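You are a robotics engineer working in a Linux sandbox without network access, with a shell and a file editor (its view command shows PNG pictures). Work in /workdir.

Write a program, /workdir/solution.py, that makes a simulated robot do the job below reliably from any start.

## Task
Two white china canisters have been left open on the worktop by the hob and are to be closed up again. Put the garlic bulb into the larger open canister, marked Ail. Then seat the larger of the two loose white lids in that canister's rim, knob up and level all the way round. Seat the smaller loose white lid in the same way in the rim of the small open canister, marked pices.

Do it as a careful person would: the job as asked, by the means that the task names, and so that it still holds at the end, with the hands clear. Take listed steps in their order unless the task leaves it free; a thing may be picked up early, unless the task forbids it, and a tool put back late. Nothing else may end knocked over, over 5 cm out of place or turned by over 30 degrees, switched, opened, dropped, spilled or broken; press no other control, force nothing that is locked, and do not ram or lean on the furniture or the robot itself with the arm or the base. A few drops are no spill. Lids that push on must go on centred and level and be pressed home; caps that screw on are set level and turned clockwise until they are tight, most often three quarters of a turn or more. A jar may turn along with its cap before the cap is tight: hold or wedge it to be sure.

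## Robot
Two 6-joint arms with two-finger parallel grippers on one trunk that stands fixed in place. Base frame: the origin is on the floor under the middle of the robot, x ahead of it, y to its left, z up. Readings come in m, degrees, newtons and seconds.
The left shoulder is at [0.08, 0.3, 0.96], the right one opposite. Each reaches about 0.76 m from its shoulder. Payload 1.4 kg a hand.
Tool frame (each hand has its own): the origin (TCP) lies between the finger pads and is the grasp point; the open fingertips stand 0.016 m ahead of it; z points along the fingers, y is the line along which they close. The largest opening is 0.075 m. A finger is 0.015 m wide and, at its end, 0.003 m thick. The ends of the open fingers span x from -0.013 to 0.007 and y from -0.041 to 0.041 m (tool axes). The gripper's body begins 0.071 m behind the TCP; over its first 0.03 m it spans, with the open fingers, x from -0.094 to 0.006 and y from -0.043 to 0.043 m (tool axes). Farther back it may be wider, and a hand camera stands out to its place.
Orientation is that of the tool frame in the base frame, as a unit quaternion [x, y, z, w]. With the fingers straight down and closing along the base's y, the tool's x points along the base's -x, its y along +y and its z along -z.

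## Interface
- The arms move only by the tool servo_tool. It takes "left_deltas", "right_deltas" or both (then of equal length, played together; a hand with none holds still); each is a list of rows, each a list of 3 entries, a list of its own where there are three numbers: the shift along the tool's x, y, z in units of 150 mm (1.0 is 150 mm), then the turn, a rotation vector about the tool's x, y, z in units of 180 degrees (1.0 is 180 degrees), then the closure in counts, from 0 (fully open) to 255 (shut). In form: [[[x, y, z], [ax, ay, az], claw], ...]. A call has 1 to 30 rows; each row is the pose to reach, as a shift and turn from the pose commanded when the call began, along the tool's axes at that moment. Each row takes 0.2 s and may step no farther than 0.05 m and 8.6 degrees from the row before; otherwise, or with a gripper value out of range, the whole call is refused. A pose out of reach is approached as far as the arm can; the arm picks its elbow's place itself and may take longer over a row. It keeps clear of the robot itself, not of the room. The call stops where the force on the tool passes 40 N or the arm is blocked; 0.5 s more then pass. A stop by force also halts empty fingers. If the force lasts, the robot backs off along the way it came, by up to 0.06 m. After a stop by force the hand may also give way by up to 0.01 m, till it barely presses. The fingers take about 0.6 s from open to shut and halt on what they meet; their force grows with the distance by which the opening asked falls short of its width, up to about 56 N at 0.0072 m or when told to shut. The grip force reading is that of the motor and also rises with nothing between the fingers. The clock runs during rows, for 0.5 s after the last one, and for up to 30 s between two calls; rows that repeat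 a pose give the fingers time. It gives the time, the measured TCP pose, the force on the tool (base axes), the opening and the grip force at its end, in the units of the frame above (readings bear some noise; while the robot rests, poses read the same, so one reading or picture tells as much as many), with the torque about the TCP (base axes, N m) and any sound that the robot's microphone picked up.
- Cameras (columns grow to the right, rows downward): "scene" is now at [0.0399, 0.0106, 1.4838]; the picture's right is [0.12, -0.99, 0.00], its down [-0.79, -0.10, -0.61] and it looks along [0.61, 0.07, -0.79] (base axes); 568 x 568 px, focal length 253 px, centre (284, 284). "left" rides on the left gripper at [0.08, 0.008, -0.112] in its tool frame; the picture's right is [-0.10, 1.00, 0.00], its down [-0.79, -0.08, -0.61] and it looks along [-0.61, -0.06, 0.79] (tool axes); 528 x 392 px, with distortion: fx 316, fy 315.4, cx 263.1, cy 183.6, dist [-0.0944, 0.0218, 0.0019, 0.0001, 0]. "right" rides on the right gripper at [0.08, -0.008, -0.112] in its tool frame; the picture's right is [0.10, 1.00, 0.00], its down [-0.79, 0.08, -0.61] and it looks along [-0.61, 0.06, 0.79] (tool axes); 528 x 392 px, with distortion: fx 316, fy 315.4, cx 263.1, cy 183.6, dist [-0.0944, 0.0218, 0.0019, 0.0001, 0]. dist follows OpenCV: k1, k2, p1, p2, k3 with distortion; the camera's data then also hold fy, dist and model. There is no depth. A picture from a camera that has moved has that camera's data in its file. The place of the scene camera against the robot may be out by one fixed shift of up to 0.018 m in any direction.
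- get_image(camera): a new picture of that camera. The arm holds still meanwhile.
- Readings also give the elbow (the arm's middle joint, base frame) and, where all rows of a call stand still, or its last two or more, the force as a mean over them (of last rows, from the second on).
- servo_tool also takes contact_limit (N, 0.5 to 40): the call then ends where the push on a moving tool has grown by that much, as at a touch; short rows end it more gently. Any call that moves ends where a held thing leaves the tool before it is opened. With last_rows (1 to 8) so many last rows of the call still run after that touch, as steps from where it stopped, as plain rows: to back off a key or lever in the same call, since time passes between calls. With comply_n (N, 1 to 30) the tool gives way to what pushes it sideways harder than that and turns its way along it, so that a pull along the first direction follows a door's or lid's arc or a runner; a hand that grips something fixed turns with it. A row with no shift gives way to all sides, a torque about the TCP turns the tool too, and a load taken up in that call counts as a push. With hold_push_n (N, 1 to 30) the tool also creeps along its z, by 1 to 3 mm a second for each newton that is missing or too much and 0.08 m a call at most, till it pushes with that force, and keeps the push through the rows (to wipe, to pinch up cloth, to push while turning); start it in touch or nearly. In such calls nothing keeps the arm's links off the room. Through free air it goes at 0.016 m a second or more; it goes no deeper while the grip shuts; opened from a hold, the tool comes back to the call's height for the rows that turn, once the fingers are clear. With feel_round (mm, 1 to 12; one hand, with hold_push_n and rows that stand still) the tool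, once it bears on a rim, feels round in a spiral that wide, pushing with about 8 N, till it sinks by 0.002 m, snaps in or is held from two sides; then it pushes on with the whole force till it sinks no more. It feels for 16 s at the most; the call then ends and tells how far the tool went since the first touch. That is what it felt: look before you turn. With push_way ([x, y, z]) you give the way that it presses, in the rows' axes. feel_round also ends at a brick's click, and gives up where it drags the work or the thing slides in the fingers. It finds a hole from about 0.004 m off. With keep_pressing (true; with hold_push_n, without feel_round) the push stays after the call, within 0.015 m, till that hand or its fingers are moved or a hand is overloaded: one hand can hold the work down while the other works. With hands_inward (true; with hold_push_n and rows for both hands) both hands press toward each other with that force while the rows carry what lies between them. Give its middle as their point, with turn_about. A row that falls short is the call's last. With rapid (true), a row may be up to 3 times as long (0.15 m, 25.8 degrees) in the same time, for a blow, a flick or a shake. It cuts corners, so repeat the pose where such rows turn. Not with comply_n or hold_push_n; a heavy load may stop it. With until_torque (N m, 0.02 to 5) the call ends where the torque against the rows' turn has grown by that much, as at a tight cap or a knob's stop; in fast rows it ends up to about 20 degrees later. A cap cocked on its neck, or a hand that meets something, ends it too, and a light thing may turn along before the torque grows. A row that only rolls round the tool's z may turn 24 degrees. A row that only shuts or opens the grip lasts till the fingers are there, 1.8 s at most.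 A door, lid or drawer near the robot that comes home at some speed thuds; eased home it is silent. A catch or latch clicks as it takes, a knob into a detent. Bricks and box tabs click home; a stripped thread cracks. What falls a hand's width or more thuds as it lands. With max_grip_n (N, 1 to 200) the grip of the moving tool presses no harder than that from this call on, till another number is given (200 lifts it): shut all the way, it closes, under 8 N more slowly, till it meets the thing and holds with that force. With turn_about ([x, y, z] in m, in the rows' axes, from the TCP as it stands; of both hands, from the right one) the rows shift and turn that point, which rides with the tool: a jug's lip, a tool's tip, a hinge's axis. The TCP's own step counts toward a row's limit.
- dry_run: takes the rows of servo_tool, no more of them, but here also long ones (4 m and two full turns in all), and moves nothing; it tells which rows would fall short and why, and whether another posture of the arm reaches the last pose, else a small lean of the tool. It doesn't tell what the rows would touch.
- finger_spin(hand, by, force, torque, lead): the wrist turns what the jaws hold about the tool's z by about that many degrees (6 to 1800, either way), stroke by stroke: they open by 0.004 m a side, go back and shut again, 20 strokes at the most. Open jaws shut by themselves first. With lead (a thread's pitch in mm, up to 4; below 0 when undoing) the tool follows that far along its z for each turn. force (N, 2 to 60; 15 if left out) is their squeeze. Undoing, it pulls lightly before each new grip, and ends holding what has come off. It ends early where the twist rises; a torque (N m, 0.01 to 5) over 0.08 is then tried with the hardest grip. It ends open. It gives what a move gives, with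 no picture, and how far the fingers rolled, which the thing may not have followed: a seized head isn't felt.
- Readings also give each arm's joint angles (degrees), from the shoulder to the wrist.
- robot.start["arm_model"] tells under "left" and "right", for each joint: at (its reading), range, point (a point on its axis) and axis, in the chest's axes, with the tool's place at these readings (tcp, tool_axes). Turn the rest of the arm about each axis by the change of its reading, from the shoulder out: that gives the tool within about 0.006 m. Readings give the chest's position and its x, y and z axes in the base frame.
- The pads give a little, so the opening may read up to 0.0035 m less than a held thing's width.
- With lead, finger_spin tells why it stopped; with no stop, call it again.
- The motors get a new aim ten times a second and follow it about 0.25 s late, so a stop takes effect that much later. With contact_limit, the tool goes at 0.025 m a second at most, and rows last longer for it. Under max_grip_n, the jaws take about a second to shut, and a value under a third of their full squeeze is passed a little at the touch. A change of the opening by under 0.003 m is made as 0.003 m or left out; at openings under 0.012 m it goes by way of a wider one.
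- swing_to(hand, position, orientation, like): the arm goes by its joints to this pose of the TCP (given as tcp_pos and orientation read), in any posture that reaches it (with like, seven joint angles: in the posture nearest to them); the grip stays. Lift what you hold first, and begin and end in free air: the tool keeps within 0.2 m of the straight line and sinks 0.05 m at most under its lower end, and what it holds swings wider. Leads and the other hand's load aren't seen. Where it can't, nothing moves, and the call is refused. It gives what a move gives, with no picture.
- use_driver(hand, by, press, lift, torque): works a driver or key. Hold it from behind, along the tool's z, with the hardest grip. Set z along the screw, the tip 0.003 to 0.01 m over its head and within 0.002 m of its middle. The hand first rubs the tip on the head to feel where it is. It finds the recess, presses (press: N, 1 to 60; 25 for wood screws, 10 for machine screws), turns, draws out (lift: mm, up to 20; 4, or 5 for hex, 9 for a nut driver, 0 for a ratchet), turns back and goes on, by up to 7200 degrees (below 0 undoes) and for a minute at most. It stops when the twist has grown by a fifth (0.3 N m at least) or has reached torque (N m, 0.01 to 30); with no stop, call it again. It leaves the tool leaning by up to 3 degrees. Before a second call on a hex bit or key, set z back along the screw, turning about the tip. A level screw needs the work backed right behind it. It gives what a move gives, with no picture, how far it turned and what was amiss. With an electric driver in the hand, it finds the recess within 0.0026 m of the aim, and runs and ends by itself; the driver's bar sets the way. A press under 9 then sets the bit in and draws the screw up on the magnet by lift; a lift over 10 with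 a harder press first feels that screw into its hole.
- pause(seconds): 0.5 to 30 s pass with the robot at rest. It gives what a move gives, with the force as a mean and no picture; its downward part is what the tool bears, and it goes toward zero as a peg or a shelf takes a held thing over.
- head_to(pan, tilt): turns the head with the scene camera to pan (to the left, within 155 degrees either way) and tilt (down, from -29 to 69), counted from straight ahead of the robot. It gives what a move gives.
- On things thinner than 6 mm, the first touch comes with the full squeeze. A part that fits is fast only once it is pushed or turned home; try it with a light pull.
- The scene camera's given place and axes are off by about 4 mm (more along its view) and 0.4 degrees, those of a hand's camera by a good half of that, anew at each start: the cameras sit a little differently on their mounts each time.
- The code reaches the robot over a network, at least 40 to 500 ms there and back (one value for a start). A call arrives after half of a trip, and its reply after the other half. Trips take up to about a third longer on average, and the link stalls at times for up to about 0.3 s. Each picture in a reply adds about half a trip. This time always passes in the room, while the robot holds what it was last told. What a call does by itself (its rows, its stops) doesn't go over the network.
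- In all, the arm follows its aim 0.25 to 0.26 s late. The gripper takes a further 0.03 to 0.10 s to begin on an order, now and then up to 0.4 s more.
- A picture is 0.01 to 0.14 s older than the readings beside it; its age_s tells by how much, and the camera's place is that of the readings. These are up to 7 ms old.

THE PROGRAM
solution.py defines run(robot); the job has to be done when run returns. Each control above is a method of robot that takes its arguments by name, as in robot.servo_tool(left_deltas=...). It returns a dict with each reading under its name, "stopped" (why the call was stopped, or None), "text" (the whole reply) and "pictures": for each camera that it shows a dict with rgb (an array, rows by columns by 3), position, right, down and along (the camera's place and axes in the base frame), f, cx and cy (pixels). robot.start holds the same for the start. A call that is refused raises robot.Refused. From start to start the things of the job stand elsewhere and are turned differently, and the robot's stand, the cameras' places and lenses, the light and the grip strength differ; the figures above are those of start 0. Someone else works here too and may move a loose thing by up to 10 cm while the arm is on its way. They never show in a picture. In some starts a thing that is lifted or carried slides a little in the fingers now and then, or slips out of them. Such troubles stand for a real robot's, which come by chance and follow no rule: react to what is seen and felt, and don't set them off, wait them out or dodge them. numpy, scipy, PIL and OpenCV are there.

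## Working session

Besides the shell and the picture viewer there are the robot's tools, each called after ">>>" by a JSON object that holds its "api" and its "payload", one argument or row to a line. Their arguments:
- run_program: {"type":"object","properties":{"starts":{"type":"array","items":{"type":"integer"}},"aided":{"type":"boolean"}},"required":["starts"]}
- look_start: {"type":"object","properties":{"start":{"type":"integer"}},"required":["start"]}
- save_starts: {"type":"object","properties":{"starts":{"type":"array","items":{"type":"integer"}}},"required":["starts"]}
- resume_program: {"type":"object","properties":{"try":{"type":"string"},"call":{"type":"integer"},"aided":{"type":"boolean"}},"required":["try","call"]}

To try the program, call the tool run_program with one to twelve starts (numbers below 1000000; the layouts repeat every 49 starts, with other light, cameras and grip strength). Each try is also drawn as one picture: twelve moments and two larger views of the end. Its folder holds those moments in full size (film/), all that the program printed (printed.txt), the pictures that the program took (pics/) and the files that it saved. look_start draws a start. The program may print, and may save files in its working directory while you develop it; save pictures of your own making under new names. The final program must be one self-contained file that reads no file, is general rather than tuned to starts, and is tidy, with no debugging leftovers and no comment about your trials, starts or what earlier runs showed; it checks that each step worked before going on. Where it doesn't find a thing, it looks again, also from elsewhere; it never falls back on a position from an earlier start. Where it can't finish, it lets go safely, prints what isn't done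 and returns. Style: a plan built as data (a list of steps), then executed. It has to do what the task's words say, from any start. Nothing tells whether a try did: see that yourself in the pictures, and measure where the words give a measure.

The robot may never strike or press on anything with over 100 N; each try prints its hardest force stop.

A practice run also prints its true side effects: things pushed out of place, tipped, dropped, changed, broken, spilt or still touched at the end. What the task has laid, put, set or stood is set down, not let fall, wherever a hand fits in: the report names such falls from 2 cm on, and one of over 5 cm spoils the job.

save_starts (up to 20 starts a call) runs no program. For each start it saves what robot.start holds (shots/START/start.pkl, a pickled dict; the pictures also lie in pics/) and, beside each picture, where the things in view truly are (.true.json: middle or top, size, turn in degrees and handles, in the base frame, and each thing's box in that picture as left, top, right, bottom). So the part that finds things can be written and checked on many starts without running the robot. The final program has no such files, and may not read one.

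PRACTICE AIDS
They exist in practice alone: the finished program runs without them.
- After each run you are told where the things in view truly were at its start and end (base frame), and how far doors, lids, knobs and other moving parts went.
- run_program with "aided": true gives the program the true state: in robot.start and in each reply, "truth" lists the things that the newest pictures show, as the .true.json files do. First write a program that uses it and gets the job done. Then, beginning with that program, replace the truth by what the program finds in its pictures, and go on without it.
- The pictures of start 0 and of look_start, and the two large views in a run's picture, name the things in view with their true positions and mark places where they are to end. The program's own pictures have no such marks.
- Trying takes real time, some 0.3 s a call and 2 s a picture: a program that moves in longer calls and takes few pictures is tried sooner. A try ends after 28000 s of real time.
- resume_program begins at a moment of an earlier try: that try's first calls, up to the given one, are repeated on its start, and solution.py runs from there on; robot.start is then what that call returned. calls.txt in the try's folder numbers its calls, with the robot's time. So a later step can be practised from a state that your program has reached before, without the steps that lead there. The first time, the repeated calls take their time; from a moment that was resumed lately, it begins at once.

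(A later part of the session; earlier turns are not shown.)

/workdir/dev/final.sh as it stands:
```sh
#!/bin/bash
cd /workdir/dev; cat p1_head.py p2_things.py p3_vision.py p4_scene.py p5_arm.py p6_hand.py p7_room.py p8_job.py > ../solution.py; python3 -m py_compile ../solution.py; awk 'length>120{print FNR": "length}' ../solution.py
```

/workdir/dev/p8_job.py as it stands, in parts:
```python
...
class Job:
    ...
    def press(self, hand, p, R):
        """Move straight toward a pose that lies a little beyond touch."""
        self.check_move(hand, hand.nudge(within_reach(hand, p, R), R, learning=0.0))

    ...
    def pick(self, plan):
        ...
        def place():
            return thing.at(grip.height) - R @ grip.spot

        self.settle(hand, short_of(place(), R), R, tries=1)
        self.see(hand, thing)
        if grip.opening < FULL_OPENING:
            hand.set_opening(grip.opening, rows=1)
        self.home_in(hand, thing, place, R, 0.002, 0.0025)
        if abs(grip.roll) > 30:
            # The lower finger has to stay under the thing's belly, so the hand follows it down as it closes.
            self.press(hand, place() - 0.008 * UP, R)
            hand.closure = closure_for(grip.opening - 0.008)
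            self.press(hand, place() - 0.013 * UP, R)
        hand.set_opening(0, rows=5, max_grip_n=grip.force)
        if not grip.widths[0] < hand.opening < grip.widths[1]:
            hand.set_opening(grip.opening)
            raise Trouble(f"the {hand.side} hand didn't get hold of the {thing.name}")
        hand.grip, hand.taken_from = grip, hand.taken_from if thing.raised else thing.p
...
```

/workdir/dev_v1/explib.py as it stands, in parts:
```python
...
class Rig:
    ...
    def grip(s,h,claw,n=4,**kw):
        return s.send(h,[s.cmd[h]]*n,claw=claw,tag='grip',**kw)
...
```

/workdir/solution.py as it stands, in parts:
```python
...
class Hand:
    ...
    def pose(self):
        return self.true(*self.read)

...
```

```bash
cd /workdir/dev && python3 - <<'E'
def sub(f,a,b):
    s=open(f).read();assert s.count(a)==1,(f,a,s.count(a));open(f,'w').write(s.replace(a,b))
sub('p8_job.py','''        if abs(grip.roll) > 30:
            # The lower''','''        steep = abs(grip.roll) > 30
        if steep:
            # The lower''')
sub('p8_job.py','''        if abs(grip.roll) > 30:
            self.press(hand, hand.pose[0]''','''        if steep:
            # Such a grip is unsure: slide the thing well within reach before it is lifted.
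            self.press(hand, hand.pose[0]''')
E
./final.sh; cat final.sh; wc -l ../solution.py; grep -n "#" ../solution.py | grep -v "# -" | cut -c1-170; cp -r /workdir/dev /workdir/dev_bak2; sed -n '/def pick/,/def release/p' ../solution.py
```

```text
#!/bin/bash
cd /workdir/dev; cat p1_head.py p2_things.py p3_vision.py p4_scene.py p5_arm.py p6_hand.py p7_room.py p8_job.py > ../solution.py; python3 -m py_compile ../solution.py; awk 'length>120{print FNR": "length}' ../solution.py
1520 ../solution.py
580:# Degrees by which friction leaves each joint behind its order, turning backward and forward.
774:# How far to each side a hand may stray, unless its work lies there; the wall and its curtain are on the right.
919:# A grip holds the point at that height of a thing's axis at that spot of the tool's frame.
924:# Rolled aside, the hand's camera clears the worktop at a flatter tilt, which reaches farther.
1300:            # The lower finger has to stay under the thing's belly, so the hand follows it down as it closes.
1312:            # Such a grip is unsure: slide the thing well within reach before it is lifted.
1420:        # Spread fingers can wedge in the mouth. Closing them frees them, and tells whether they are empty.
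    def pick(self, plan):
        hand, thing = plan.hand, plan.thing
        hand.closure = 0
        self.come_near(hand, thing, thing.at(plan.grip.height), *plan.way, plan.grip.roll)
        options = [(cost + 0.4 * np.abs(way - plan.way).sum(), grip, *way)
                   for grip in grips_for(hand, thing) if grip.roll == plan.grip.roll
                   for *way, cost in self.takes(hand, thing, grip)]
        if not options:
            raise Trouble(f"the {hand.side} hand doesn't reach the {thing.name} that way")
        _, grip, heading, tilt = min(options)
        R = aim(heading, tilt, grip.roll)

        def place():
            return thing.at(grip.height) - R @ grip.spot

        self.settle(hand, short_of(place(), R), R, tries=1)
        self.see(hand, thing)
        if grip.opening < FULL_OPENING:
            hand.set_opening(grip.opening, rows=1)
        self.home_in(hand, thing, place, R, 0.002, 0.0025)
        steep = abs(grip.roll) > 30
        if steep:
            # The lower finger has to stay under the thing's belly, so the hand follows it down as it closes.
            self.press(hand, place() - 0.008 * UP, R)
            hand.closure = closure_for(grip.opening - 0.008)
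            self.press(hand, place() - 0.013 * UP, R)
        hand.set_opening(0, rows=5, max_grip_n=grip.force)
        if not grip.widths[0] < hand.opening < grip.widths[1]:
            hand.set_opening(grip.opening)
            raise Trouble(f"the {hand.side} hand didn't get hold of the {thing.name}")
        hand.grip, hand.taken_from = grip, hand.taken_from if thing.raised else thing.p
        hand.take(thing)
        self.left_over.pop(thing, None)
        if steep:
            # Such a grip is unsure: slide the thing well within reach before it is lifted.
            self.press(hand, hand.pose[0] - 0.035 * rot("z", heading)[:, 0] + 0.003 * UP, R)
        self.back_off(hand, back=0.005)
        self.look(hand)

    def release(self, hand):
```

>>> {"api": "run_program", "payload": {
  "starts": [242,230,223,204,211,236,215,199]
}}

```text
start 242: the program ran to its end; ended at 187 s after 50 calls; force stops 0; side effects: none; picture: runs/039_start242/film.png
truly, at the start (base frame, m): garlic bulb middle [0.789, 0.084, 0.926], turned 37.0 degrees; garlic canister middle [0.577, -0.189, 0.955], turned -134.0 degrees; garlic canister lid middle [0.536, -0.014, 0.918], turned -131.0 degrees; spice canister lid middle [0.672, 0.217, 0.918], turned 119.0 degrees; spice canister middle [0.711, -0.021, 0.944], turned 149.0 degrees; dishwasher start button middle [0.512, -0.327, 0.771], slid to -0.0 (shut 0.0, open 0.002); dishwasher program dial middle [0.503, -0.047, 0.777], turned to 0.0 degrees (shut 0.0, open 240.0); dishwasher power button middle [0.512, 0.013, 0.771], slid to -0.0 (shut 0.0, open 0.002); salt canister middle [0.73, -0.327, 0.955], turned -180.0 degrees; salt canister lid middle [0.73, -0.327, 1.022], turned -180.0 degrees
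truly, at the end (base frame, m): garlic bulb middle [0.806, 0.096, 0.926], turned 37.0 degrees; garlic canister middle [0.577, -0.189, 0.955], turned -134.0 degrees; garlic canister lid middle [0.536, -0.014, 0.918], turned -131.0 degrees; spice canister lid middle [0.562, 0.106, 0.918], turned 89.0 degrees; spice canister middle [0.711, -0.021, 0.944], turned 149.0 degrees; dishwasher start button middle [0.512, -0.327, 0.771], slid to -0.0 (shut 0.0, open 0.002)
truly, parts that move: dishwasher start button slides from 0 (shut) to 2 (open) mm: -0 at the start, -0 to -0 on the way, -0 at the end; dishwasher program dial turns from 0 (shut) to 240 (open) degrees: 0 at the start, 0 to 0 on the way, 0 at the end; dishwasher power button slides from 0 (shut) to 2 (open) mm: -0 at the start, -0 to -0 on the way, -0 at the end
put the garlic into the large canister: the garlic slipped out of the left hand
put the garlic into the large canister: no hand can bring the garlic to the large canister
put the garlic into the large canister: no hand can bring the garlic to the large canister
put the garlic into the large canister: no hand can bring the garlic to the large canister
Not done: put the garlic into the large canister; seat the large lid on the large canister; seat the small lid on the small canister

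start 230: the program ran to its end; ended at 316 s after 120 calls; force stops 0; side effects: none; picture: runs/039_start230/film.png
truly, at the start (base frame, m): garlic bulb middle [0.758, 0.056, 0.926], turned 88.0 degrees; garlic canister middle [0.6, -0.193, 0.955], turned -104.0 degrees; garlic canister lid middle [0.475, -0.003, 0.918], turned 23.0 degrees; spice canister lid middle [0.387, 0.156, 0.918], turned 66.0 degrees; spice canister middle [0.625, -0.007, 0.944], turned -143.0 degrees; dishwasher start button middle [0.362, -0.377, 0.771], slid to -0.0 (shut 0.0, open 0.002); dishwasher program dial middle [0.353, -0.097, 0.777], turned to 0.0 degrees (shut 0.0, open 240.0); salt canister middle [0.629, -0.35, 0.955], turned -180.0 degrees; salt canister lid middle [0.629, -0.35, 1.022], turned -180.0 degrees
truly, at the end (base frame, m): garlic bulb middle [0.6, -0.192, 0.93], turned 62.0 degrees; garlic canister middle [0.6, -0.193, 0.955], turned -104.0 degrees; garlic canister lid middle [0.599, -0.193, 1.022], turned -13.0 degrees; spice canister lid middle [0.626, -0.007, 1.0], turned 40.0 degrees; spice canister middle [0.625, -0.007, 0.944], turned -143.0 degrees; salt canister lid middle [0.629, -0.35, 1.022], turned -180.0 degrees; dishwasher program dial middle [0.353, -0.097, 0.777], turned to 0.0 degrees (shut 0.0, open 240.0); salt canister middle [0.629, -0.35, 0.955], turned -180.0 degrees
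truly, parts that move: dishwasher start button slides from 0 (shut) to 2 (open) mm: -0 at the start, -0 to -0 on the way, -0 at the end; dishwasher program dial turns from 0 (shut) to 240 (open) degrees: 0 at the start, 0 to 0 on the way, 0 at the end

start 223: the program ran to its end; ended at 330 s after 147 calls; force stops 0; side effects: none; picture: runs/039_start223/film.png
truly, at the start (base frame, m): garlic bulb middle [0.758, 0.106, 0.926], turned 149.0 degrees; garlic canister middle [0.605, -0.164, 0.955], turned -170.0 degrees; garlic canister lid middle [0.524, 0.105, 0.918], turned 174.0 degrees; spice canister lid middle [0.538, 0.209, 0.918], turned 170.0 degrees; spice canister middle [0.734, -0.027, 0.944], turned -163.0 degrees; dishwasher start button middle [0.512, -0.327, 0.771], slid to -0.0 (shut 0.0, open 0.002); salt canister middle [0.673, -0.3, 0.955], turned -180.0 degrees; dishwasher program dial middle [0.503, -0.047, 0.777], turned to 0.0 degrees (shut 0.0, open 240.0); salt canister lid middle [0.673, -0.3, 1.022], turned -180.0 degrees; dishwasher power button middle [0.512, 0.013, 0.771], slid to -0.0 (shut 0.0, open 0.002); bottle of white wine middle [0.807, -0.34, 1.035], turned 161.0 degrees; bottle of apple juice middle [0.808, -0.162, 1.0], turned 151.0 degrees
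truly, at the end (base frame, m): garlic canister middle [0.605, -0.164, 0.955], turned -170.0 degrees; garlic canister lid middle [0.604, -0.165, 1.022], turned -169.0 degrees; spice canister lid middle [0.73, -0.028, 1.0], turned 109.0 degrees; spice canister middle [0.734, -0.027, 0.944], turned -163.0 degrees
truly, parts that move: dishwasher start button slides from 0 (shut) to 2 (open) mm: -0 at the start, -0 to -0 on the way, -0 at the end; dishwasher program dial turns from 0 (shut) to 240 (open) degrees: 0 at the start, 0 to 0 on the way, 0 at the end; dishwasher power button slides from 0 (shut) to 2 (open) mm: -0 at the start, -0 to -0 on the way, -0 at the end
put the garlic into the large canister: the garlic slipped out of the left hand

start 204: the program ran to its end; ended at 284 s after 117 calls; force stops 0; side effects: none; picture: runs/039_start204/film.png
truly, at the start (base frame, m): garlic bulb middle [0.768, 0.202, 0.926], turned -117.0 degrees; garlic canister middle [0.655, -0.186, 0.955], turned -128.0 degrees; garlic canister lid middle [0.547, -0.086, 0.918], turned 100.0 degrees; spice canister lid middle [0.612, 0.077, 0.918], turned -30.0 degrees; spice canister middle [0.735, 0.016, 0.944], turned 123.0 degrees; dishwasher program dial middle [0.601, -0.243, 0.777], turned to 0.0 degrees (shut 0.0, open 240.0)
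truly, at the end (base frame, m): garlic canister middle [0.655, -0.186, 0.955], turned -128.0 degrees; garlic canister lid middle [0.656, -0.185, 1.022], turned 52.0 degrees; spice canister lid middle [0.735, 0.019, 1.0], turned -56.0 degrees; spice canister middle [0.735, 0.016, 0.944], turned 123.0 degrees
truly, parts that move: dishwasher program dial turns from 0 (shut) to 240 (open) degrees: 0 at the start, 0 to 0 on the way, 0 at the end; dishwasher power button slides from 0 (shut) to 2 (open) mm: -0 at the start, -0 to -0 on the way, -0 at the end; dishwasher start button slides from 0 (shut) to 2 (open) mm: -0 at the start, -0 to -0 on the way, -0 at the end

start 211: the program ran to its end; ended at 187 s after 89 calls; force stops 0; side effects: none; picture: runs/039_start211/film.png
truly, at the start (base frame, m): garlic bulb middle [0.669, 0.086, 0.926], turned -113.0 degrees; garlic canister middle [0.505, -0.148, 0.955], turned -87.0 degrees; garlic canister lid middle [0.539, 0.007, 0.918], turned 84.0 degrees; spice canister lid middle [0.41, 0.143, 0.918], turned 159.0 degrees; spice canister middle [0.648, -0.024, 0.944], turned 1.0 degrees; dishwasher start button middle [0.362, -0.377, 0.771], slid to -0.0 (shut 0.0, open 0.002); salt canister middle [0.58, -0.315, 0.955], turned -180.0 degrees; dishwasher program dial middle [0.353, -0.097, 0.777], turned to 0.0 degrees (shut 0.0, open 240.0); salt canister lid middle [0.58, -0.315, 1.022], turned -180.0 degrees; bottle of white wine middle [0.714, -0.355, 1.035], turned 161.0 degrees
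truly, at the end (base frame, m): garlic bulb middle [0.504, -0.148, 0.93], turned -127.0 degrees; garlic canister middle [0.505, -0.148, 0.955], turned -87.0 degrees; garlic canister lid middle [0.505, -0.148, 1.022], turned 93.0 degrees; spice canister lid middle [0.646, -0.024, 1.0], turned 90.0 degrees; spice canister middle [0.648, -0.024, 0.944], turned 1.0 degrees; salt canister lid middle [0.58, -0.315, 1.022], turned -180.0 degrees; salt canister middle [0.58, -0.315, 0.955], turned -180.0 degrees; dishwasher program dial middle [0.353, -0.097, 0.777], turned to 0.0 degrees (shut 0.0, open 240.0)
truly, parts that move: dishwasher start button slides from 0 (shut) to 2 (open) mm: -0 at the start, -0 to -0 on the way, -0 at the end; dishwasher program dial turns from 0 (shut) to 240 (open) degrees: 0 at the start, 0 to 0 on the way, 0 at the end

start 236: the program ran to its end; ended at 262 s after 113 calls; force stops 0; side effects: none; picture: runs/039_start236/film.png
truly, at the start (base frame, m): garlic bulb middle [0.711, 0.145, 0.926], turned 93.0 degrees; garlic canister middle [0.49, -0.288, 0.955], turned 14.0 degrees; garlic canister lid middle [0.477, -0.044, 0.918], turned 65.0 degrees; spice canister lid middle [0.601, 0.162, 0.918], turned -156.0 degrees; spice canister middle [0.62, -0.129, 0.944], turned 121.0 degrees; dishwasher start button middle [0.362, -0.377, 0.771], slid to -0.0 (shut 0.0, open 0.002); dishwasher program dial middle [0.353, -0.097, 0.777], turned to 0.0 degrees (shut 0.0, open 240.0); salt canister middle [0.634, -0.35, 0.955], turned -180.0 degrees; salt canister lid middle [0.634, -0.35, 1.022], turned -180.0 degrees
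truly, at the end (base frame, m): garlic canister middle [0.49, -0.288, 0.955], turned 14.0 degrees; garlic canister lid middle [0.49, -0.288, 1.022], turned 15.0 degrees; spice canister lid middle [0.62, -0.128, 1.0], turned 120.0 degrees; spice canister middle [0.62, -0.129, 0.944], turned 121.0 degrees; dishwasher program dial middle [0.353, -0.097, 0.777], turned to 0.0 degrees (shut 0.0, open 240.0); salt canister lid middle [0.634, -0.35, 1.022], turned -180.0 degrees
truly, parts that move: dishwasher start button slides from 0 (shut) to 2 (open) mm: -0 at the start, -0 to -0 on the way, -0 at the end; dishwasher program dial turns from 0 (shut) to 240 (open) degrees: 0 at the start, 0 to 0 on the way, 0 at the end

start 215: the program ran to its end; ended at 299 s after 123 calls; force stops 0; side effects: none; picture: runs/039_start215/film.png
truly, at the start (base frame, m): garlic bulb middle [0.73, 0.19, 0.926], turned -93.0 degrees; garlic canister middle [0.752, -0.131, 0.955], turned 61.0 degrees; garlic canister lid middle [0.512, -0.1, 0.918], turned -64.0 degrees; spice canister lid middle [0.556, 0.045, 0.918], turned -165.0 degrees; spice canister middle [0.682, -0.008, 0.944], turned 23.0 degrees; dishwasher power button middle [0.565, -0.195, 0.771], slid to -0.0 (shut 0.0, open 0.002); dishwasher program dial middle [0.601, -0.243, 0.777], turned to 0.0 degrees (shut 0.0, open 240.0)
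truly, at the end (base frame, m): garlic bulb middle [0.764, -0.127, 0.93], turned -145.0 degrees; garlic canister middle [0.752, -0.131, 0.955], turned 61.0 degrees; garlic canister lid middle [0.756, -0.13, 1.022], turned -118.0 degrees; spice canister lid middle [0.678, -0.01, 1.0], turned -155.0 degrees; spice canister middle [0.682, -0.008, 0.944], turned 24.0 degrees
truly, parts that move: dishwasher power button slides from 0 (shut) to 2 (open) mm: -0 at the start, -0 to -0 on the way, -0 at the end; dishwasher program dial turns from 0 (shut) to 240 (open) degrees: 0 at the start, 0 to 0 on the way, 0 at the end

start 199: the program ran to its end; ended at 198 s after 87 calls; force stops 0; side effects: none; picture: runs/039_start199/film.png
truly, at the start (base frame, m): garlic bulb middle [0.572, 0.384, 0.926], turned -100.0 degrees; garlic canister middle [0.627, -0.016, 0.955], turned -164.0 degrees; garlic canister lid middle [0.515, 0.126, 0.918], turned -142.0 degrees; spice canister lid middle [0.479, 0.323, 0.918], turned -147.0 degrees; spice canister middle [0.616, 0.237, 0.944], turned -38.0 degrees; dishwasher program dial middle [0.459, -0.031, 0.777], turned to 0.0 degrees (shut 0.0, open 240.0); dishwasher start button middle [0.664, -0.223, 0.771], slid to -0.0 (shut 0.0, open 0.002)
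truly, at the end (base frame, m): garlic canister middle [0.627, -0.016, 0.955], turned -163.0 degrees; garlic canister lid middle [0.627, -0.018, 1.022], turned -166.0 degrees; spice canister lid middle [0.615, 0.237, 1.0], turned -125.0 degrees; spice canister middle [0.616, 0.237, 0.944], turned -38.0 degrees
truly, parts that move: dishwasher program dial turns from 0 (shut) to 240 (open) degrees: 0 at the start, 0 to 0 on the way, 0 at the end; dishwasher start button slides from 0 (shut) to 2 (open) mm: -0 at the start, -0 to -0 on the way, -0 at the end; dishwasher power button slides from 0 (shut) to 2 (open) mm: -0 at the start, -0 to -0 on the way, -0 at the end
```

```bash
cd /workdir; cat runs/039_start242/calls.txt | awk '{printf "%s:%s:%s ",$1,$2,substr($4,1,3)}'; echo; ls runs/039_start242/pics/*.png | xargs -n1 basename | tr '\n' ' '
```

```text
1:4.0:ser 2:8.1:ser 3:8.4:get 4:19.0:ser 5:19.4:get 6:24.9:ser 7:27.7:ser 8:28.1:get 9:33.4:ser 10:69.4:ser 11:69.8:get 12:73.9:ser 13:74.3:get 14:76.0:ser 15:81.1:ser 16:81.5:get 17:84.0:ser 18:84.3:get 19:86.4:ser 20:88.5:ser 21:91.3:ser 22:94.3:ser 23:96.1:ser 24:102.8:ser 25:109.5:ser 26:109.8:get 27:134.6:ser 28:135.0:get 29:138.3:ser 30:138.6:get 31:141.4:ser 32:143.7:ser 33:145.0:ser 34:145.3:get 35:149.1:ser 36:151.8:ser 37:152.2:get 38:156.8:ser 39:157.1:get 40:160.4:ser 41:160.8:get 42:163.0:ser 43:164.2:ser 44:165.7:ser 45:167.2:ser 46:170.0:ser 47:174.3:ser 48:174.7:get 49:180.5:get 50:186.2:get 
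000_left.png 000_right.png 000_scene.png 004_scene.png 007_left.png 011_right.png 016_left.png 018_left.png 023_left.png 025_left.png 037_scene.png 040_left.png 042_left.png 047_left.png 051_left.png 053_left.png 056_left.png 064_scene.png 065_scene.png 066_scene.png 
```

View /workdir/runs/039_start199/film.png

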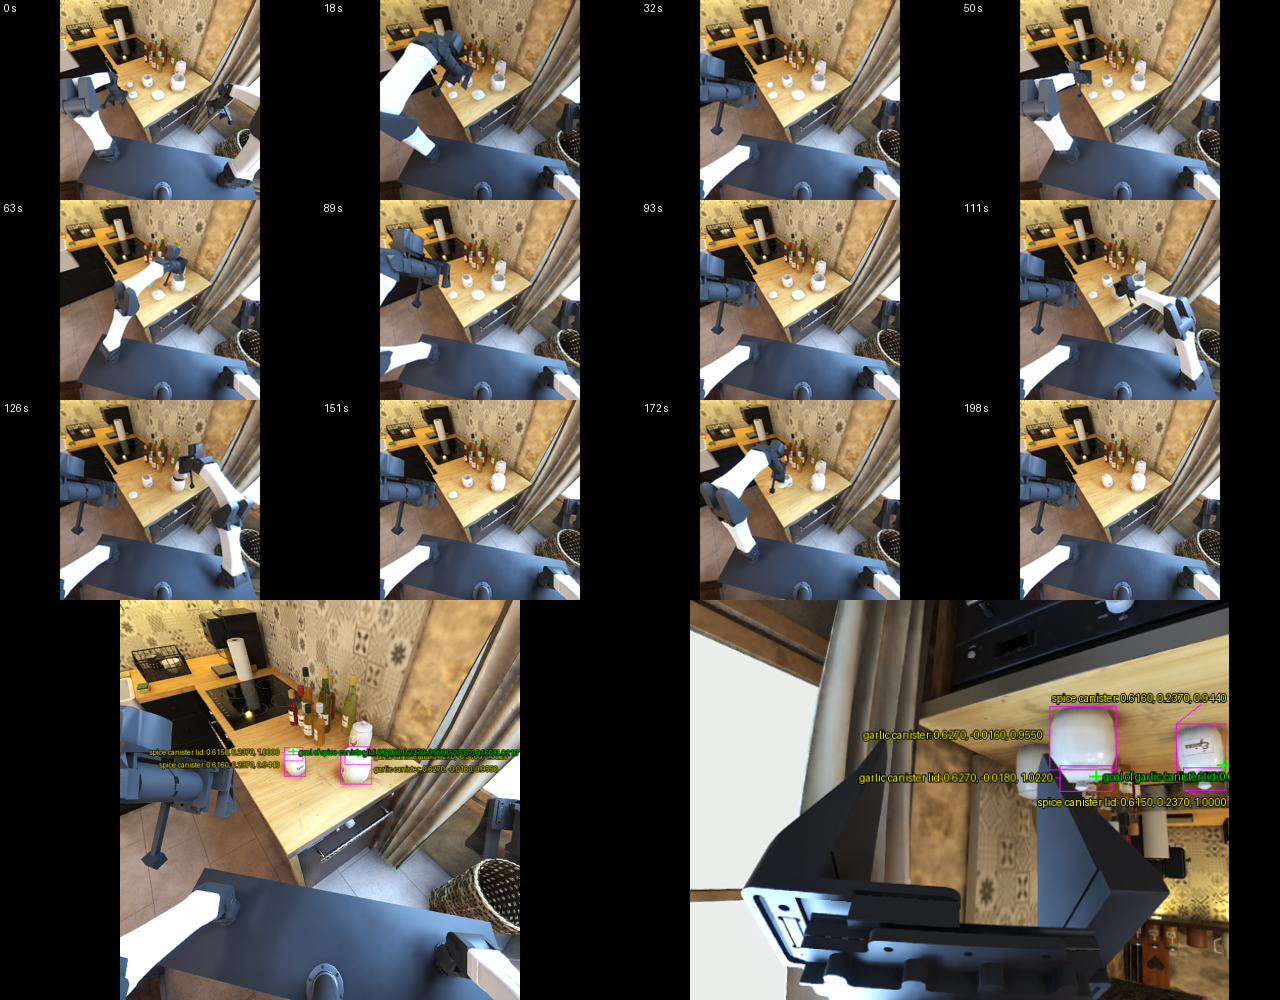

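```bash
cd /workdir; python3 - <<'E'
import cv2,numpy as np
fs=['runs/039_start242/pics/023_left.png','runs/039_start242/pics/025_left.png']+[sorted(__import__('glob').glob(f'runs/038_start{s}/d0*_pre.jpg'))[-1] for s in (46,144)]
ims=[]
for f in fs:
    im=cv2.imread(f)
    im=cv2.resize(im,(528,392)) if f.endswith('jpg') else im[::-1,::-1]
    ims.append(cv2.resize(im[130:392,100:440],None,fx=1.6,fy=1.6))
cv2.imwrite('/tmp/m3.png',np.vstack([np.hstack(ims[:2]),np.hstack(ims[2:])]))
E
```

```text
(no output)
```

View /tmp/m3.png

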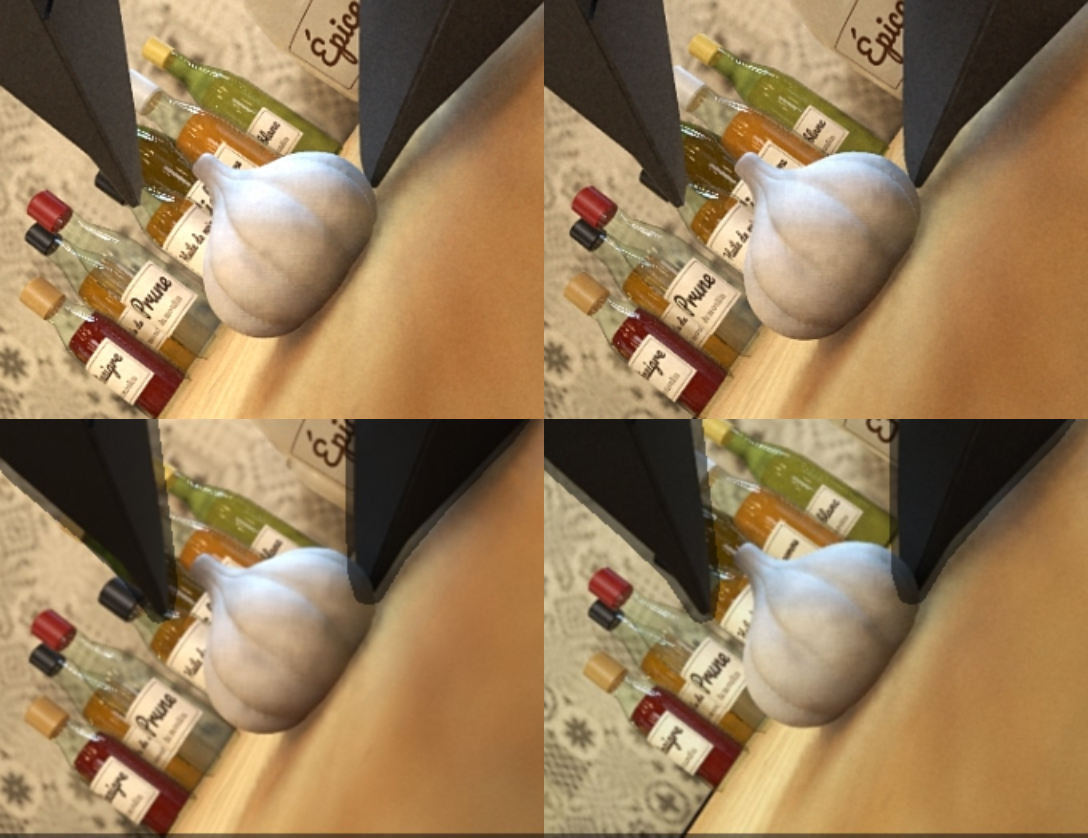

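>>> {"api": "run_program", "payload": {
  "starts": [980,981,982,984,985,986,987,989,990,991,992,993]
}}

```text
start 980: the program ran to its end; ended at 258 s after 123 calls; force stops 0; side effects: none; picture: runs/040_start980/film.png
truly, at the start (base frame, m): garlic bulb middle [0.583, 0.235, 0.926], turned -77.0 degrees; garlic canister middle [0.579, -0.145, 0.955], turned -61.0 degrees; garlic canister lid middle [0.442, 0.001, 0.918], turned -134.0 degrees; spice canister lid middle [0.338, 0.148, 0.918], turned 153.0 degrees; spice canister middle [0.648, 0.124, 0.944], turned 166.0 degrees; dishwasher program dial middle [0.459, -0.102, 0.777], turned to 0.0 degrees (shut 0.0, open 240.0); dishwasher power button middle [0.423, -0.053, 0.771], slid to -0.0 (shut 0.0, open 0.002); dishwasher start button middle [0.664, -0.294, 0.771], slid to -0.0 (shut 0.0, open 0.002); salt canister middle [0.778, -0.141, 0.955], turned -135.0 degrees; salt canister lid middle [0.778, -0.141, 1.022], turned -135.0 degrees
truly, at the end (base frame, m): garlic canister middle [0.579, -0.145, 0.955], turned -61.0 degrees; garlic canister lid middle [0.58, -0.146, 1.022], turned -151.0 degrees; spice canister lid middle [0.652, 0.124, 1.0], turned 171.0 degrees; spice canister middle [0.648, 0.124, 0.944], turned 166.0 degrees
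truly, parts that move: dishwasher program dial turns from 0 (shut) to 240 (open) degrees: 0 at the start, 0 to 0 on the way, 0 at the end; dishwasher power button slides from 0 (shut) to 2 (open) mm: -0 at the start, -0 to -0 on the way, -0 at the end; dishwasher start button slides from 0 (shut) to 2 (open) mm: -0 at the start, -0 to -0 on the way, -0 at the end
seat the large lid on the large canister: the right hand doesn't see the large lid where it was
seat the large lid on the large canister: the large lid slipped out of the right hand

start 981: the program ran to its end; ended at 262 s after 100 calls; force stops 0; side effects: none; picture: runs/040_start981/film.png
truly, at the start (base frame, m): garlic bulb middle [0.676, 0.372, 0.926], turned -85.0 degrees; garlic canister middle [0.696, -0.003, 0.955], turned 82.0 degrees; garlic canister lid middle [0.552, -0.069, 0.918], turned 35.0 degrees; spice canister lid middle [0.334, 0.114, 0.918], turned 69.0 degrees; spice canister middle [0.556, 0.221, 0.944], turned -26.0 degrees; dishwasher program dial middle [0.459, -0.031, 0.777], turned to 0.0 degrees (shut 0.0, open 240.0); dishwasher start button middle [0.664, -0.223, 0.771], slid to -0.0 (shut 0.0, open 0.002)
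truly, at the end (base frame, m): garlic canister middle [0.696, -0.003, 0.955], turned 82.0 degrees; garlic canister lid middle [0.699, -0.003, 1.022], turned -8.0 degrees; spice canister lid middle [0.556, 0.221, 1.0], turned 64.0 degrees; spice canister middle [0.556, 0.221, 0.944], turned -26.0 degrees
truly, parts that move: dishwasher program dial turns from 0 (shut) to 240 (open) degrees: 0 at the start, 0 to 0 on the way, 0 at the end; dishwasher start button slides from 0 (shut) to 2 (open) mm: -0 at the start, -0 to -0 on the way, -0 at the end; dishwasher power button slides from 0 (shut) to 2 (open) mm: -0 at the start, -0 to -0 on the way, -0 at the end
seat the large lid on the large canister: the left hand doesn't see the large lid where it was

start 982: the program ran to its end; ended at 270 s after 109 calls; force stops 0; side effects: none; picture: runs/040_start982/film.png
truly, at the start (base frame, m): garlic bulb middle [0.63, 0.288, 0.926], turned 53.0 degrees; garlic canister middle [0.523, -0.097, 0.955], turned 78.0 degrees; garlic canister lid middle [0.434, 0.024, 0.918], turned 56.0 degrees; spice canister lid middle [0.352, 0.124, 0.918], turned 113.0 degrees; spice canister middle [0.52, 0.136, 0.944], turned 179.0 degrees; dishwasher program dial middle [0.459, -0.102, 0.777], turned to 0.0 degrees (shut 0.0, open 240.0); dishwasher power button middle [0.423, -0.053, 0.771], slid to -0.0 (shut 0.0, open 0.002); salt canister middle [0.747, -0.069, 0.955], turned -135.0 degrees; salt canister lid middle [0.747, -0.069, 1.022], turned -135.0 degrees
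truly, at the end (base frame, m): garlic canister middle [0.523, -0.097, 0.955], turned 78.0 degrees; garlic canister lid middle [0.52, -0.097, 1.022], turned 78.0 degrees; spice canister lid middle [0.517, 0.136, 1.0], turned 178.0 degrees; spice canister middle [0.52, 0.136, 0.944], turned 179.0 degrees
truly, parts that move: dishwasher program dial turns from 0 (shut) to 240 (open) degrees: 0 at the start, 0 to 0 on the way, 0 at the end; dishwasher power button slides from 0 (shut) to 2 (open) mm: -0 at the start, -0 to -0 on the way, -0 at the end; dishwasher start button slides from 0 (shut) to 2 (open) mm: -0 at the start, -0 to -0 on the way, -0 at the end
seat the large lid on the large canister: the large lid slipped out of the right hand
seat the small lid on the small canister: the left hand doesn't see the small lid where it was

start 984: the program ran to its end; ended at 210 s after 90 calls; force stops 0; side effects: none; picture: runs/040_start984/film.png
truly, at the start (base frame, m): garlic bulb middle [0.646, 0.266, 0.926], turned -118.0 degrees; garlic canister middle [0.646, -0.103, 0.955], turned 69.0 degrees; garlic canister lid middle [0.497, 0.001, 0.918], turned 97.0 degrees; spice canister lid middle [0.472, 0.271, 0.918], turned 71.0 degrees; spice canister middle [0.636, 0.081, 0.944], turned -115.0 degrees; dishwasher program dial middle [0.495, -0.067, 0.777], turned to 0.0 degrees (shut 0.0, open 240.0); dishwasher power button middle [0.459, -0.018, 0.771], slid to -0.0 (shut 0.0, open 0.002); dishwasher start button middle [0.699, -0.258, 0.771], slid to -0.0 (shut 0.0, open 0.002)
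truly, at the end (base frame, m): garlic canister middle [0.646, -0.103, 0.955], turned 69.0 degrees; garlic canister lid middle [0.645, -0.104, 1.022], turned 70.0 degrees; spice canister lid middle [0.635, 0.082, 1.0], turned 64.0 degrees; spice canister middle [0.636, 0.081, 0.944], turned -115.0 degrees
truly, parts that move: dishwasher program dial turns from 0 (shut) to 240 (open) degrees: 0 at the start, 0 to 0 on the way, 0 at the end; dishwasher power button slides from 0 (shut) to 2 (open) mm: -0 at the start, -0 to -0 on the way, -0 at the end; dishwasher start button slides from 0 (shut) to 2 (open) mm: -0 at the start, -0 to -0 on the way, -0 at the end

start 985: the program ran to its end; ended at 321 s after 125 calls; force stops 0; side effects: none; picture: runs/040_start985/film.png
truly, at the start (base frame, m): garlic bulb middle [0.675, 0.147, 0.926], turned -4.0 degrees; garlic canister middle [0.78, -0.252, 0.955], turned 12.0 degrees; garlic canister lid middle [0.573, -0.053, 0.918], turned -140.0 degrees; spice canister lid middle [0.51, 0.128, 0.918], turned 40.0 degrees; spice canister middle [0.679, 0.004, 0.944], turned 108.0 degrees; dishwasher program dial middle [0.53, -0.102, 0.777], turned to 0.0 degrees (shut 0.0, open 240.0); dishwasher power button middle [0.494, -0.053, 0.771], slid to -0.0 (shut 0.0, open 0.002); dishwasher start button middle [0.734, -0.294, 0.771], slid to -0.0 (shut 0.0, open 0.002)
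truly, at the end (base frame, m): garlic bulb middle [0.787, -0.252, 0.93], turned -18.0 degrees; garlic canister middle [0.78, -0.252, 0.955], turned 12.0 degrees; garlic canister lid middle [0.776, -0.252, 1.022], turned -168.0 degrees; spice canister lid middle [0.675, 0.003, 1.0], turned 19.0 degrees; spice canister middle [0.679, 0.004, 0.944], turned 108.0 degrees
truly, parts that move: dishwasher program dial turns from 0 (shut) to 240 (open) degrees: 0 at the start, 0 to 0 on the way, 0 at the end; dishwasher power button slides from 0 (shut) to 2 (open) mm: -0 at the start, -0 to -0 on the way, -0 at the end; dishwasher start button slides from 0 (shut) to 2 (open) mm: -0 at the start, -0 to -0 on the way, -0 at the end
seat the large lid on the large canister: the right hand doesn't see the large lid where it was

start 986: the program ran to its end; ended at 180 s after 87 calls; force stops 0; side effects: garlic on the floor; picture: runs/040_start986/film.png
truly, at the start (base frame, m): garlic bulb middle [0.636, 0.27, 0.926], turned -131.0 degrees; garlic canister middle [0.663, -0.188, 0.955], turned 11.0 degrees; garlic canister lid middle [0.605, -0.022, 0.918], turned -57.0 degrees; spice canister lid middle [0.473, 0.009, 0.918], turned -96.0 degrees; spice canister middle [0.685, 0.067, 0.944], turned 50.0 degrees; dishwasher program dial middle [0.53, -0.102, 0.777], turned to 0.0 degrees (shut 0.0, open 240.0); dishwasher power button middle [0.494, -0.053, 0.771], slid to -0.0 (shut 0.0, open 0.002)
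truly, at the end (base frame, m): garlic canister middle [0.663, -0.188, 0.955], turned 11.0 degrees; garlic canister lid middle [0.605, -0.022, 0.918], turned -57.0 degrees; spice canister lid middle [0.473, 0.009, 0.918], turned -96.0 degrees; spice canister middle [0.685, 0.067, 0.944], turned 50.0 degrees
truly, parts that move: dishwasher program dial turns from 0 (shut) to 240 (open) degrees: 0 at the start, 0 to 0 on the way, 0 at the end; dishwasher power button slides from 0 (shut) to 2 (open) mm: -0 at the start, -0 to -0 on the way, -0 at the end
put the garlic into the large canister: the garlic slipped out of the right hand
put the garlic into the large canister: the garlic isn't to be seen
put the garlic into the large canister: the garlic isn't to be seen
put the garlic into the large canister: the garlic isn't to be seen
Not done: put the garlic into the large canister; seat the large lid on the large canister; seat the small lid on the small canister

start 987: the program ran to its end; ended at 222 s after 91 calls; force stops 0; side effects: none; picture: runs/040_start987/film.png
truly, at the start (base frame, m): garlic bulb middle [0.487, 0.168, 0.926], turned -133.0 degrees; garlic canister middle [0.654, -0.117, 0.955], turned 11.0 degrees; garlic canister lid middle [0.505, -0.038, 0.918], turned -42.0 degrees; spice canister lid middle [0.392, 0.093, 0.918], turned -72.0 degrees; spice canister middle [0.706, 0.084, 0.944], turned -126.0 degrees; dishwasher program dial middle [0.495, -0.137, 0.777], turned to 0.0 degrees (shut 0.0, open 240.0); dishwasher power button middle [0.459, -0.089, 0.771], slid to -0.0 (shut 0.0, open 0.002); salt canister middle [0.794, -0.196, 0.955], turned -135.0 degrees; salt canister lid middle [0.794,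 -0.196, 1.022], turned -135.0 degrees
truly, at the end (base frame, m): garlic canister middle [0.654, -0.117, 0.955], turned 11.0 degrees; garlic canister lid middle [0.653, -0.118, 1.022], turned -80.0 degrees; spice canister lid middle [0.709, 0.083, 1.0], turned -37.0 degrees; spice canister middle [0.706, 0.084, 0.944], turned -126.0 degrees
truly, parts that move: dishwasher program dial turns from 0 (shut) to 240 (open) degrees: 0 at the start, 0 to 0 on the way, 0 at the end; dishwasher power button slides from 0 (shut) to 2 (open) mm: -0 at the start, -0 to -0 on the way, -0 at the end

start 989: the program ran to its end; ended at 239 s after 112 calls; force stops 0; side effects: none; picture: runs/040_start989/film.png
truly, at the start (base frame, m): garlic bulb middle [0.501, 0.144, 0.926], turned -162.0 degrees; garlic canister middle [0.632, -0.209, 0.955], turned 140.0 degrees; garlic canister lid middle [0.571, -0.049, 0.918], turned -148.0 degrees; spice canister lid middle [0.368, 0.124, 0.918], turned 116.0 degrees; spice canister middle [0.636, 0.057, 0.944], turned -147.0 degrees; dishwasher program dial middle [0.459, -0.102, 0.777], turned to 0.0 degrees (shut 0.0, open 240.0); dishwasher power button middle [0.423, -0.053, 0.771], slid to -0.0 (shut 0.0, open 0.002); dishwasher start button middle [0.664, -0.294, 0.771], slid to -0.0 (shut 0.0, open 0.002); salt canister middle [0.759, -0.161, 0.955], turned -135.0 degrees; salt canister lid middle [0.759, -0.161, 1.022], turned -135.0 degrees
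truly, at the end (base frame, m): garlic canister middle [0.632, -0.209, 0.955], turned 140.0 degrees; garlic canister lid middle [0.631, -0.209, 1.022], turned -131.0 degrees; spice canister lid middle [0.637, 0.057, 1.0], turned 122.0 degrees; spice canister middle [0.636, 0.057, 0.944], turned -147.0 degrees
truly, parts that move: dishwasher program dial turns from 0 (shut) to 240 (open) degrees: 0 at the start, 0 to 0 on the way, 0 at the end; dishwasher power button slides from 0 (shut) to 2 (open) mm: -0 at the start, -0 to -0 on the way, -0 at the end; dishwasher start button slides from 0 (shut) to 2 (open) mm: -0 at the start, -0 to -0 on the way, -0 at the end
seat the small lid on the small canister: the left hand doesn't see the small lid where it was
seat the small lid on the small canister: the small lid slipped out of the left hand

start 990: the program ran to its end; ended at 202 s after 93 calls; force stops 0; side effects: none; picture: runs/040_start990/film.png
truly, at the start (base frame, m): garlic bulb middle [0.677, 0.211, 0.926], turned 172.0 degrees; garlic canister middle [0.658, -0.1, 0.955], turned -72.0 degrees; garlic canister lid middle [0.518, -0.048, 0.918], turned -45.0 degrees; spice canister lid middle [0.453, 0.022, 0.918], turned 47.0 degrees; spice canister middle [0.61, 0.091, 0.944], turned 168.0 degrees; dishwasher program dial middle [0.53, -0.102, 0.777], turned to 0.0 degrees (shut 0.0, open 240.0); dishwasher power button middle [0.494, -0.053, 0.771], slid to -0.0 (shut 0.0, open 0.002); salt canister middle [0.822, -0.168, 0.955], turned -135.0 degrees
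truly, at the end (base frame, m): garlic canister middle [0.658, -0.1, 0.955], turned -72.0 degrees; garlic canister lid middle [0.66, -0.102, 1.022], turned -73.0 degrees; spice canister lid middle [0.609, 0.09, 1.0], turned 77.0 degrees; spice canister middle [0.61, 0.091, 0.944], turned 168.0 degrees
truly, parts that move: dishwasher program dial turns from 0 (shut) to 240 (open) degrees: 0 at the start, 0 to 0 on the way, 0 at the end; dishwasher power button slides from 0 (shut) to 2 (open) mm: -0 at the start, -0 to -0 on the way, -0 at the end; dishwasher start button slides from 0 (shut) to 2 (open) mm: -0 at the start, -0 to -0 on the way, -0 at the end
seat the small lid on the small canister: the left hand doesn't see the small lid where it was

start 991: the program ran to its end; ended at 209 s after 95 calls; force stops 0; side effects: none; picture: runs/040_start991/film.png
truly, at the start (base frame, m): garlic bulb middle [0.596, 0.334, 0.926], turned -47.0 degrees; garlic canister middle [0.697, 0.049, 0.955], turned -151.0 degrees; garlic canister lid middle [0.494, 0.078, 0.918], turned 158.0 degrees; spice canister lid middle [0.51, 0.272, 0.918], turned 144.0 degrees; spice canister middle [0.621, 0.218, 0.944], turned -59.0 degrees; dishwasher program dial middle [0.459, -0.031, 0.777], turned to 0.0 degrees (shut 0.0, open 240.0); dishwasher start button middle [0.664, -0.223, 0.771], slid to -0.0 (shut 0.0, open 0.002)
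truly, at the end (base frame, m): garlic canister middle [0.697, 0.049, 0.955], turned -151.0 degrees; garlic canister lid middle [0.7, 0.049, 1.022], turned -151.0 degrees; spice canister lid middle [0.62, 0.217, 1.0], turned 121.0 degrees; spice canister middle [0.621, 0.218, 0.944], turned -59.0 degrees
truly, parts that move: dishwasher program dial turns from 0 (shut) to 240 (open) degrees: 0 at the start, 0 to 0 on the way, 0 at the end; dishwasher start button slides from 0 (shut) to 2 (open) mm: -0 at the start, -0 to -0 on the way, -0 at the end; dishwasher power button slides from 0 (shut) to 2 (open) mm: -0 at the start, -0 to -0 on the way, -0 at the end

start 992: the program ran to its end; ended at 186 s after 91 calls; force stops 0; side effects: none; picture: runs/040_start992/film.png
truly, at the start (base frame, m): garlic bulb middle [0.511, 0.344, 0.926], turned -38.0 degrees; garlic canister middle [0.564, -0.001, 0.955], turned 145.0 degrees; garlic canister lid middle [0.442, 0.093, 0.918], turned 147.0 degrees; spice canister lid middle [0.35, 0.163, 0.918], turned 113.0 degrees; spice canister middle [0.565, 0.238, 0.944], turned 31.0 degrees; dishwasher program dial middle [0.459, -0.031, 0.777], turned to 0.0 degrees (shut 0.0, open 240.0); dishwasher start button middle [0.664, -0.223, 0.771], slid to -0.0 (shut 0.0, open 0.002); bottle of apple juice middle [0.738, 0.202, 1.0], turned -164.0 degrees; bottle of walnut oil middle [0.783, 0.264, 0.985], turned -110.0 degrees
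truly, at the end (base frame, m): garlic canister middle [0.564, -0.001, 0.955], turned 145.0 degrees; garlic canister lid middle [0.565, -0.002, 1.022], turned 145.0 degrees; spice canister lid middle [0.564, 0.237, 1.0], turned 122.0 degrees; spice canister middle [0.565, 0.238, 0.944], turned 31.0 degrees
truly, parts that move: dishwasher program dial turns from 0 (shut) to 240 (open) degrees: 0 at the start, 0 to 0 on the way, 0 at the end; dishwasher start button slides from 0 (shut) to 2 (open) mm: -0 at the start, -0 to -0 on the way, -0 at the end; dishwasher power button slides from 0 (shut) to 2 (open) mm: -0 at the start, -0 to -0 on the way, -0 at the end

start 993: the program ran to its end; ended at 259 s after 117 calls; force stops 0; side effects: none; picture: runs/040_start993/film.png
truly, at the start (base frame, m): garlic bulb middle [0.638, 0.313, 0.926], turned -154.0 degrees; garlic canister middle [0.643, -0.152, 0.955], turned -145.0 degrees; garlic canister lid middle [0.507, -0.039, 0.918], turned -108.0 degrees; spice canister lid middle [0.496, 0.156, 0.918], turned 58.0 degrees; spice canister middle [0.626, 0.109, 0.944], turned -65.0 degrees; dishwasher program dial middle [0.53, -0.102, 0.777], turned to 0.0 degrees (shut 0.0, open 240.0); dishwasher power button middle [0.494, -0.053, 0.771], slid to -0.0 (shut 0.0, open 0.002); salt canister middle [0.814, -0.176, 0.955], turned -135.0 degrees
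truly, at the end (base frame, m): garlic canister middle [0.643, -0.152, 0.955], turned -145.0 degrees; garlic canister lid middle [0.644, -0.152, 1.022], turned -145.0 degrees; spice canister lid middle [0.628, 0.109, 1.0], turned 31.0 degrees; spice canister middle [0.627, 0.109, 0.944], turned -65.0 degrees
truly, parts that move: dishwasher program dial turns from 0 (shut) to 240 (open) degrees: 0 at the start, 0 to 0 on the way, 0 at the end; dishwasher power button slides from 0 (shut) to 2 (open) mm: -0 at the start, -0 to -0 on the way, -0 at the end; dishwasher start button slides from 0 (shut) to 2 (open) mm: -0 at the start, -0 to -0 on the way, -0 at the end
seat the large lid on the large canister: the right hand doesn't see the large lid where it was
```

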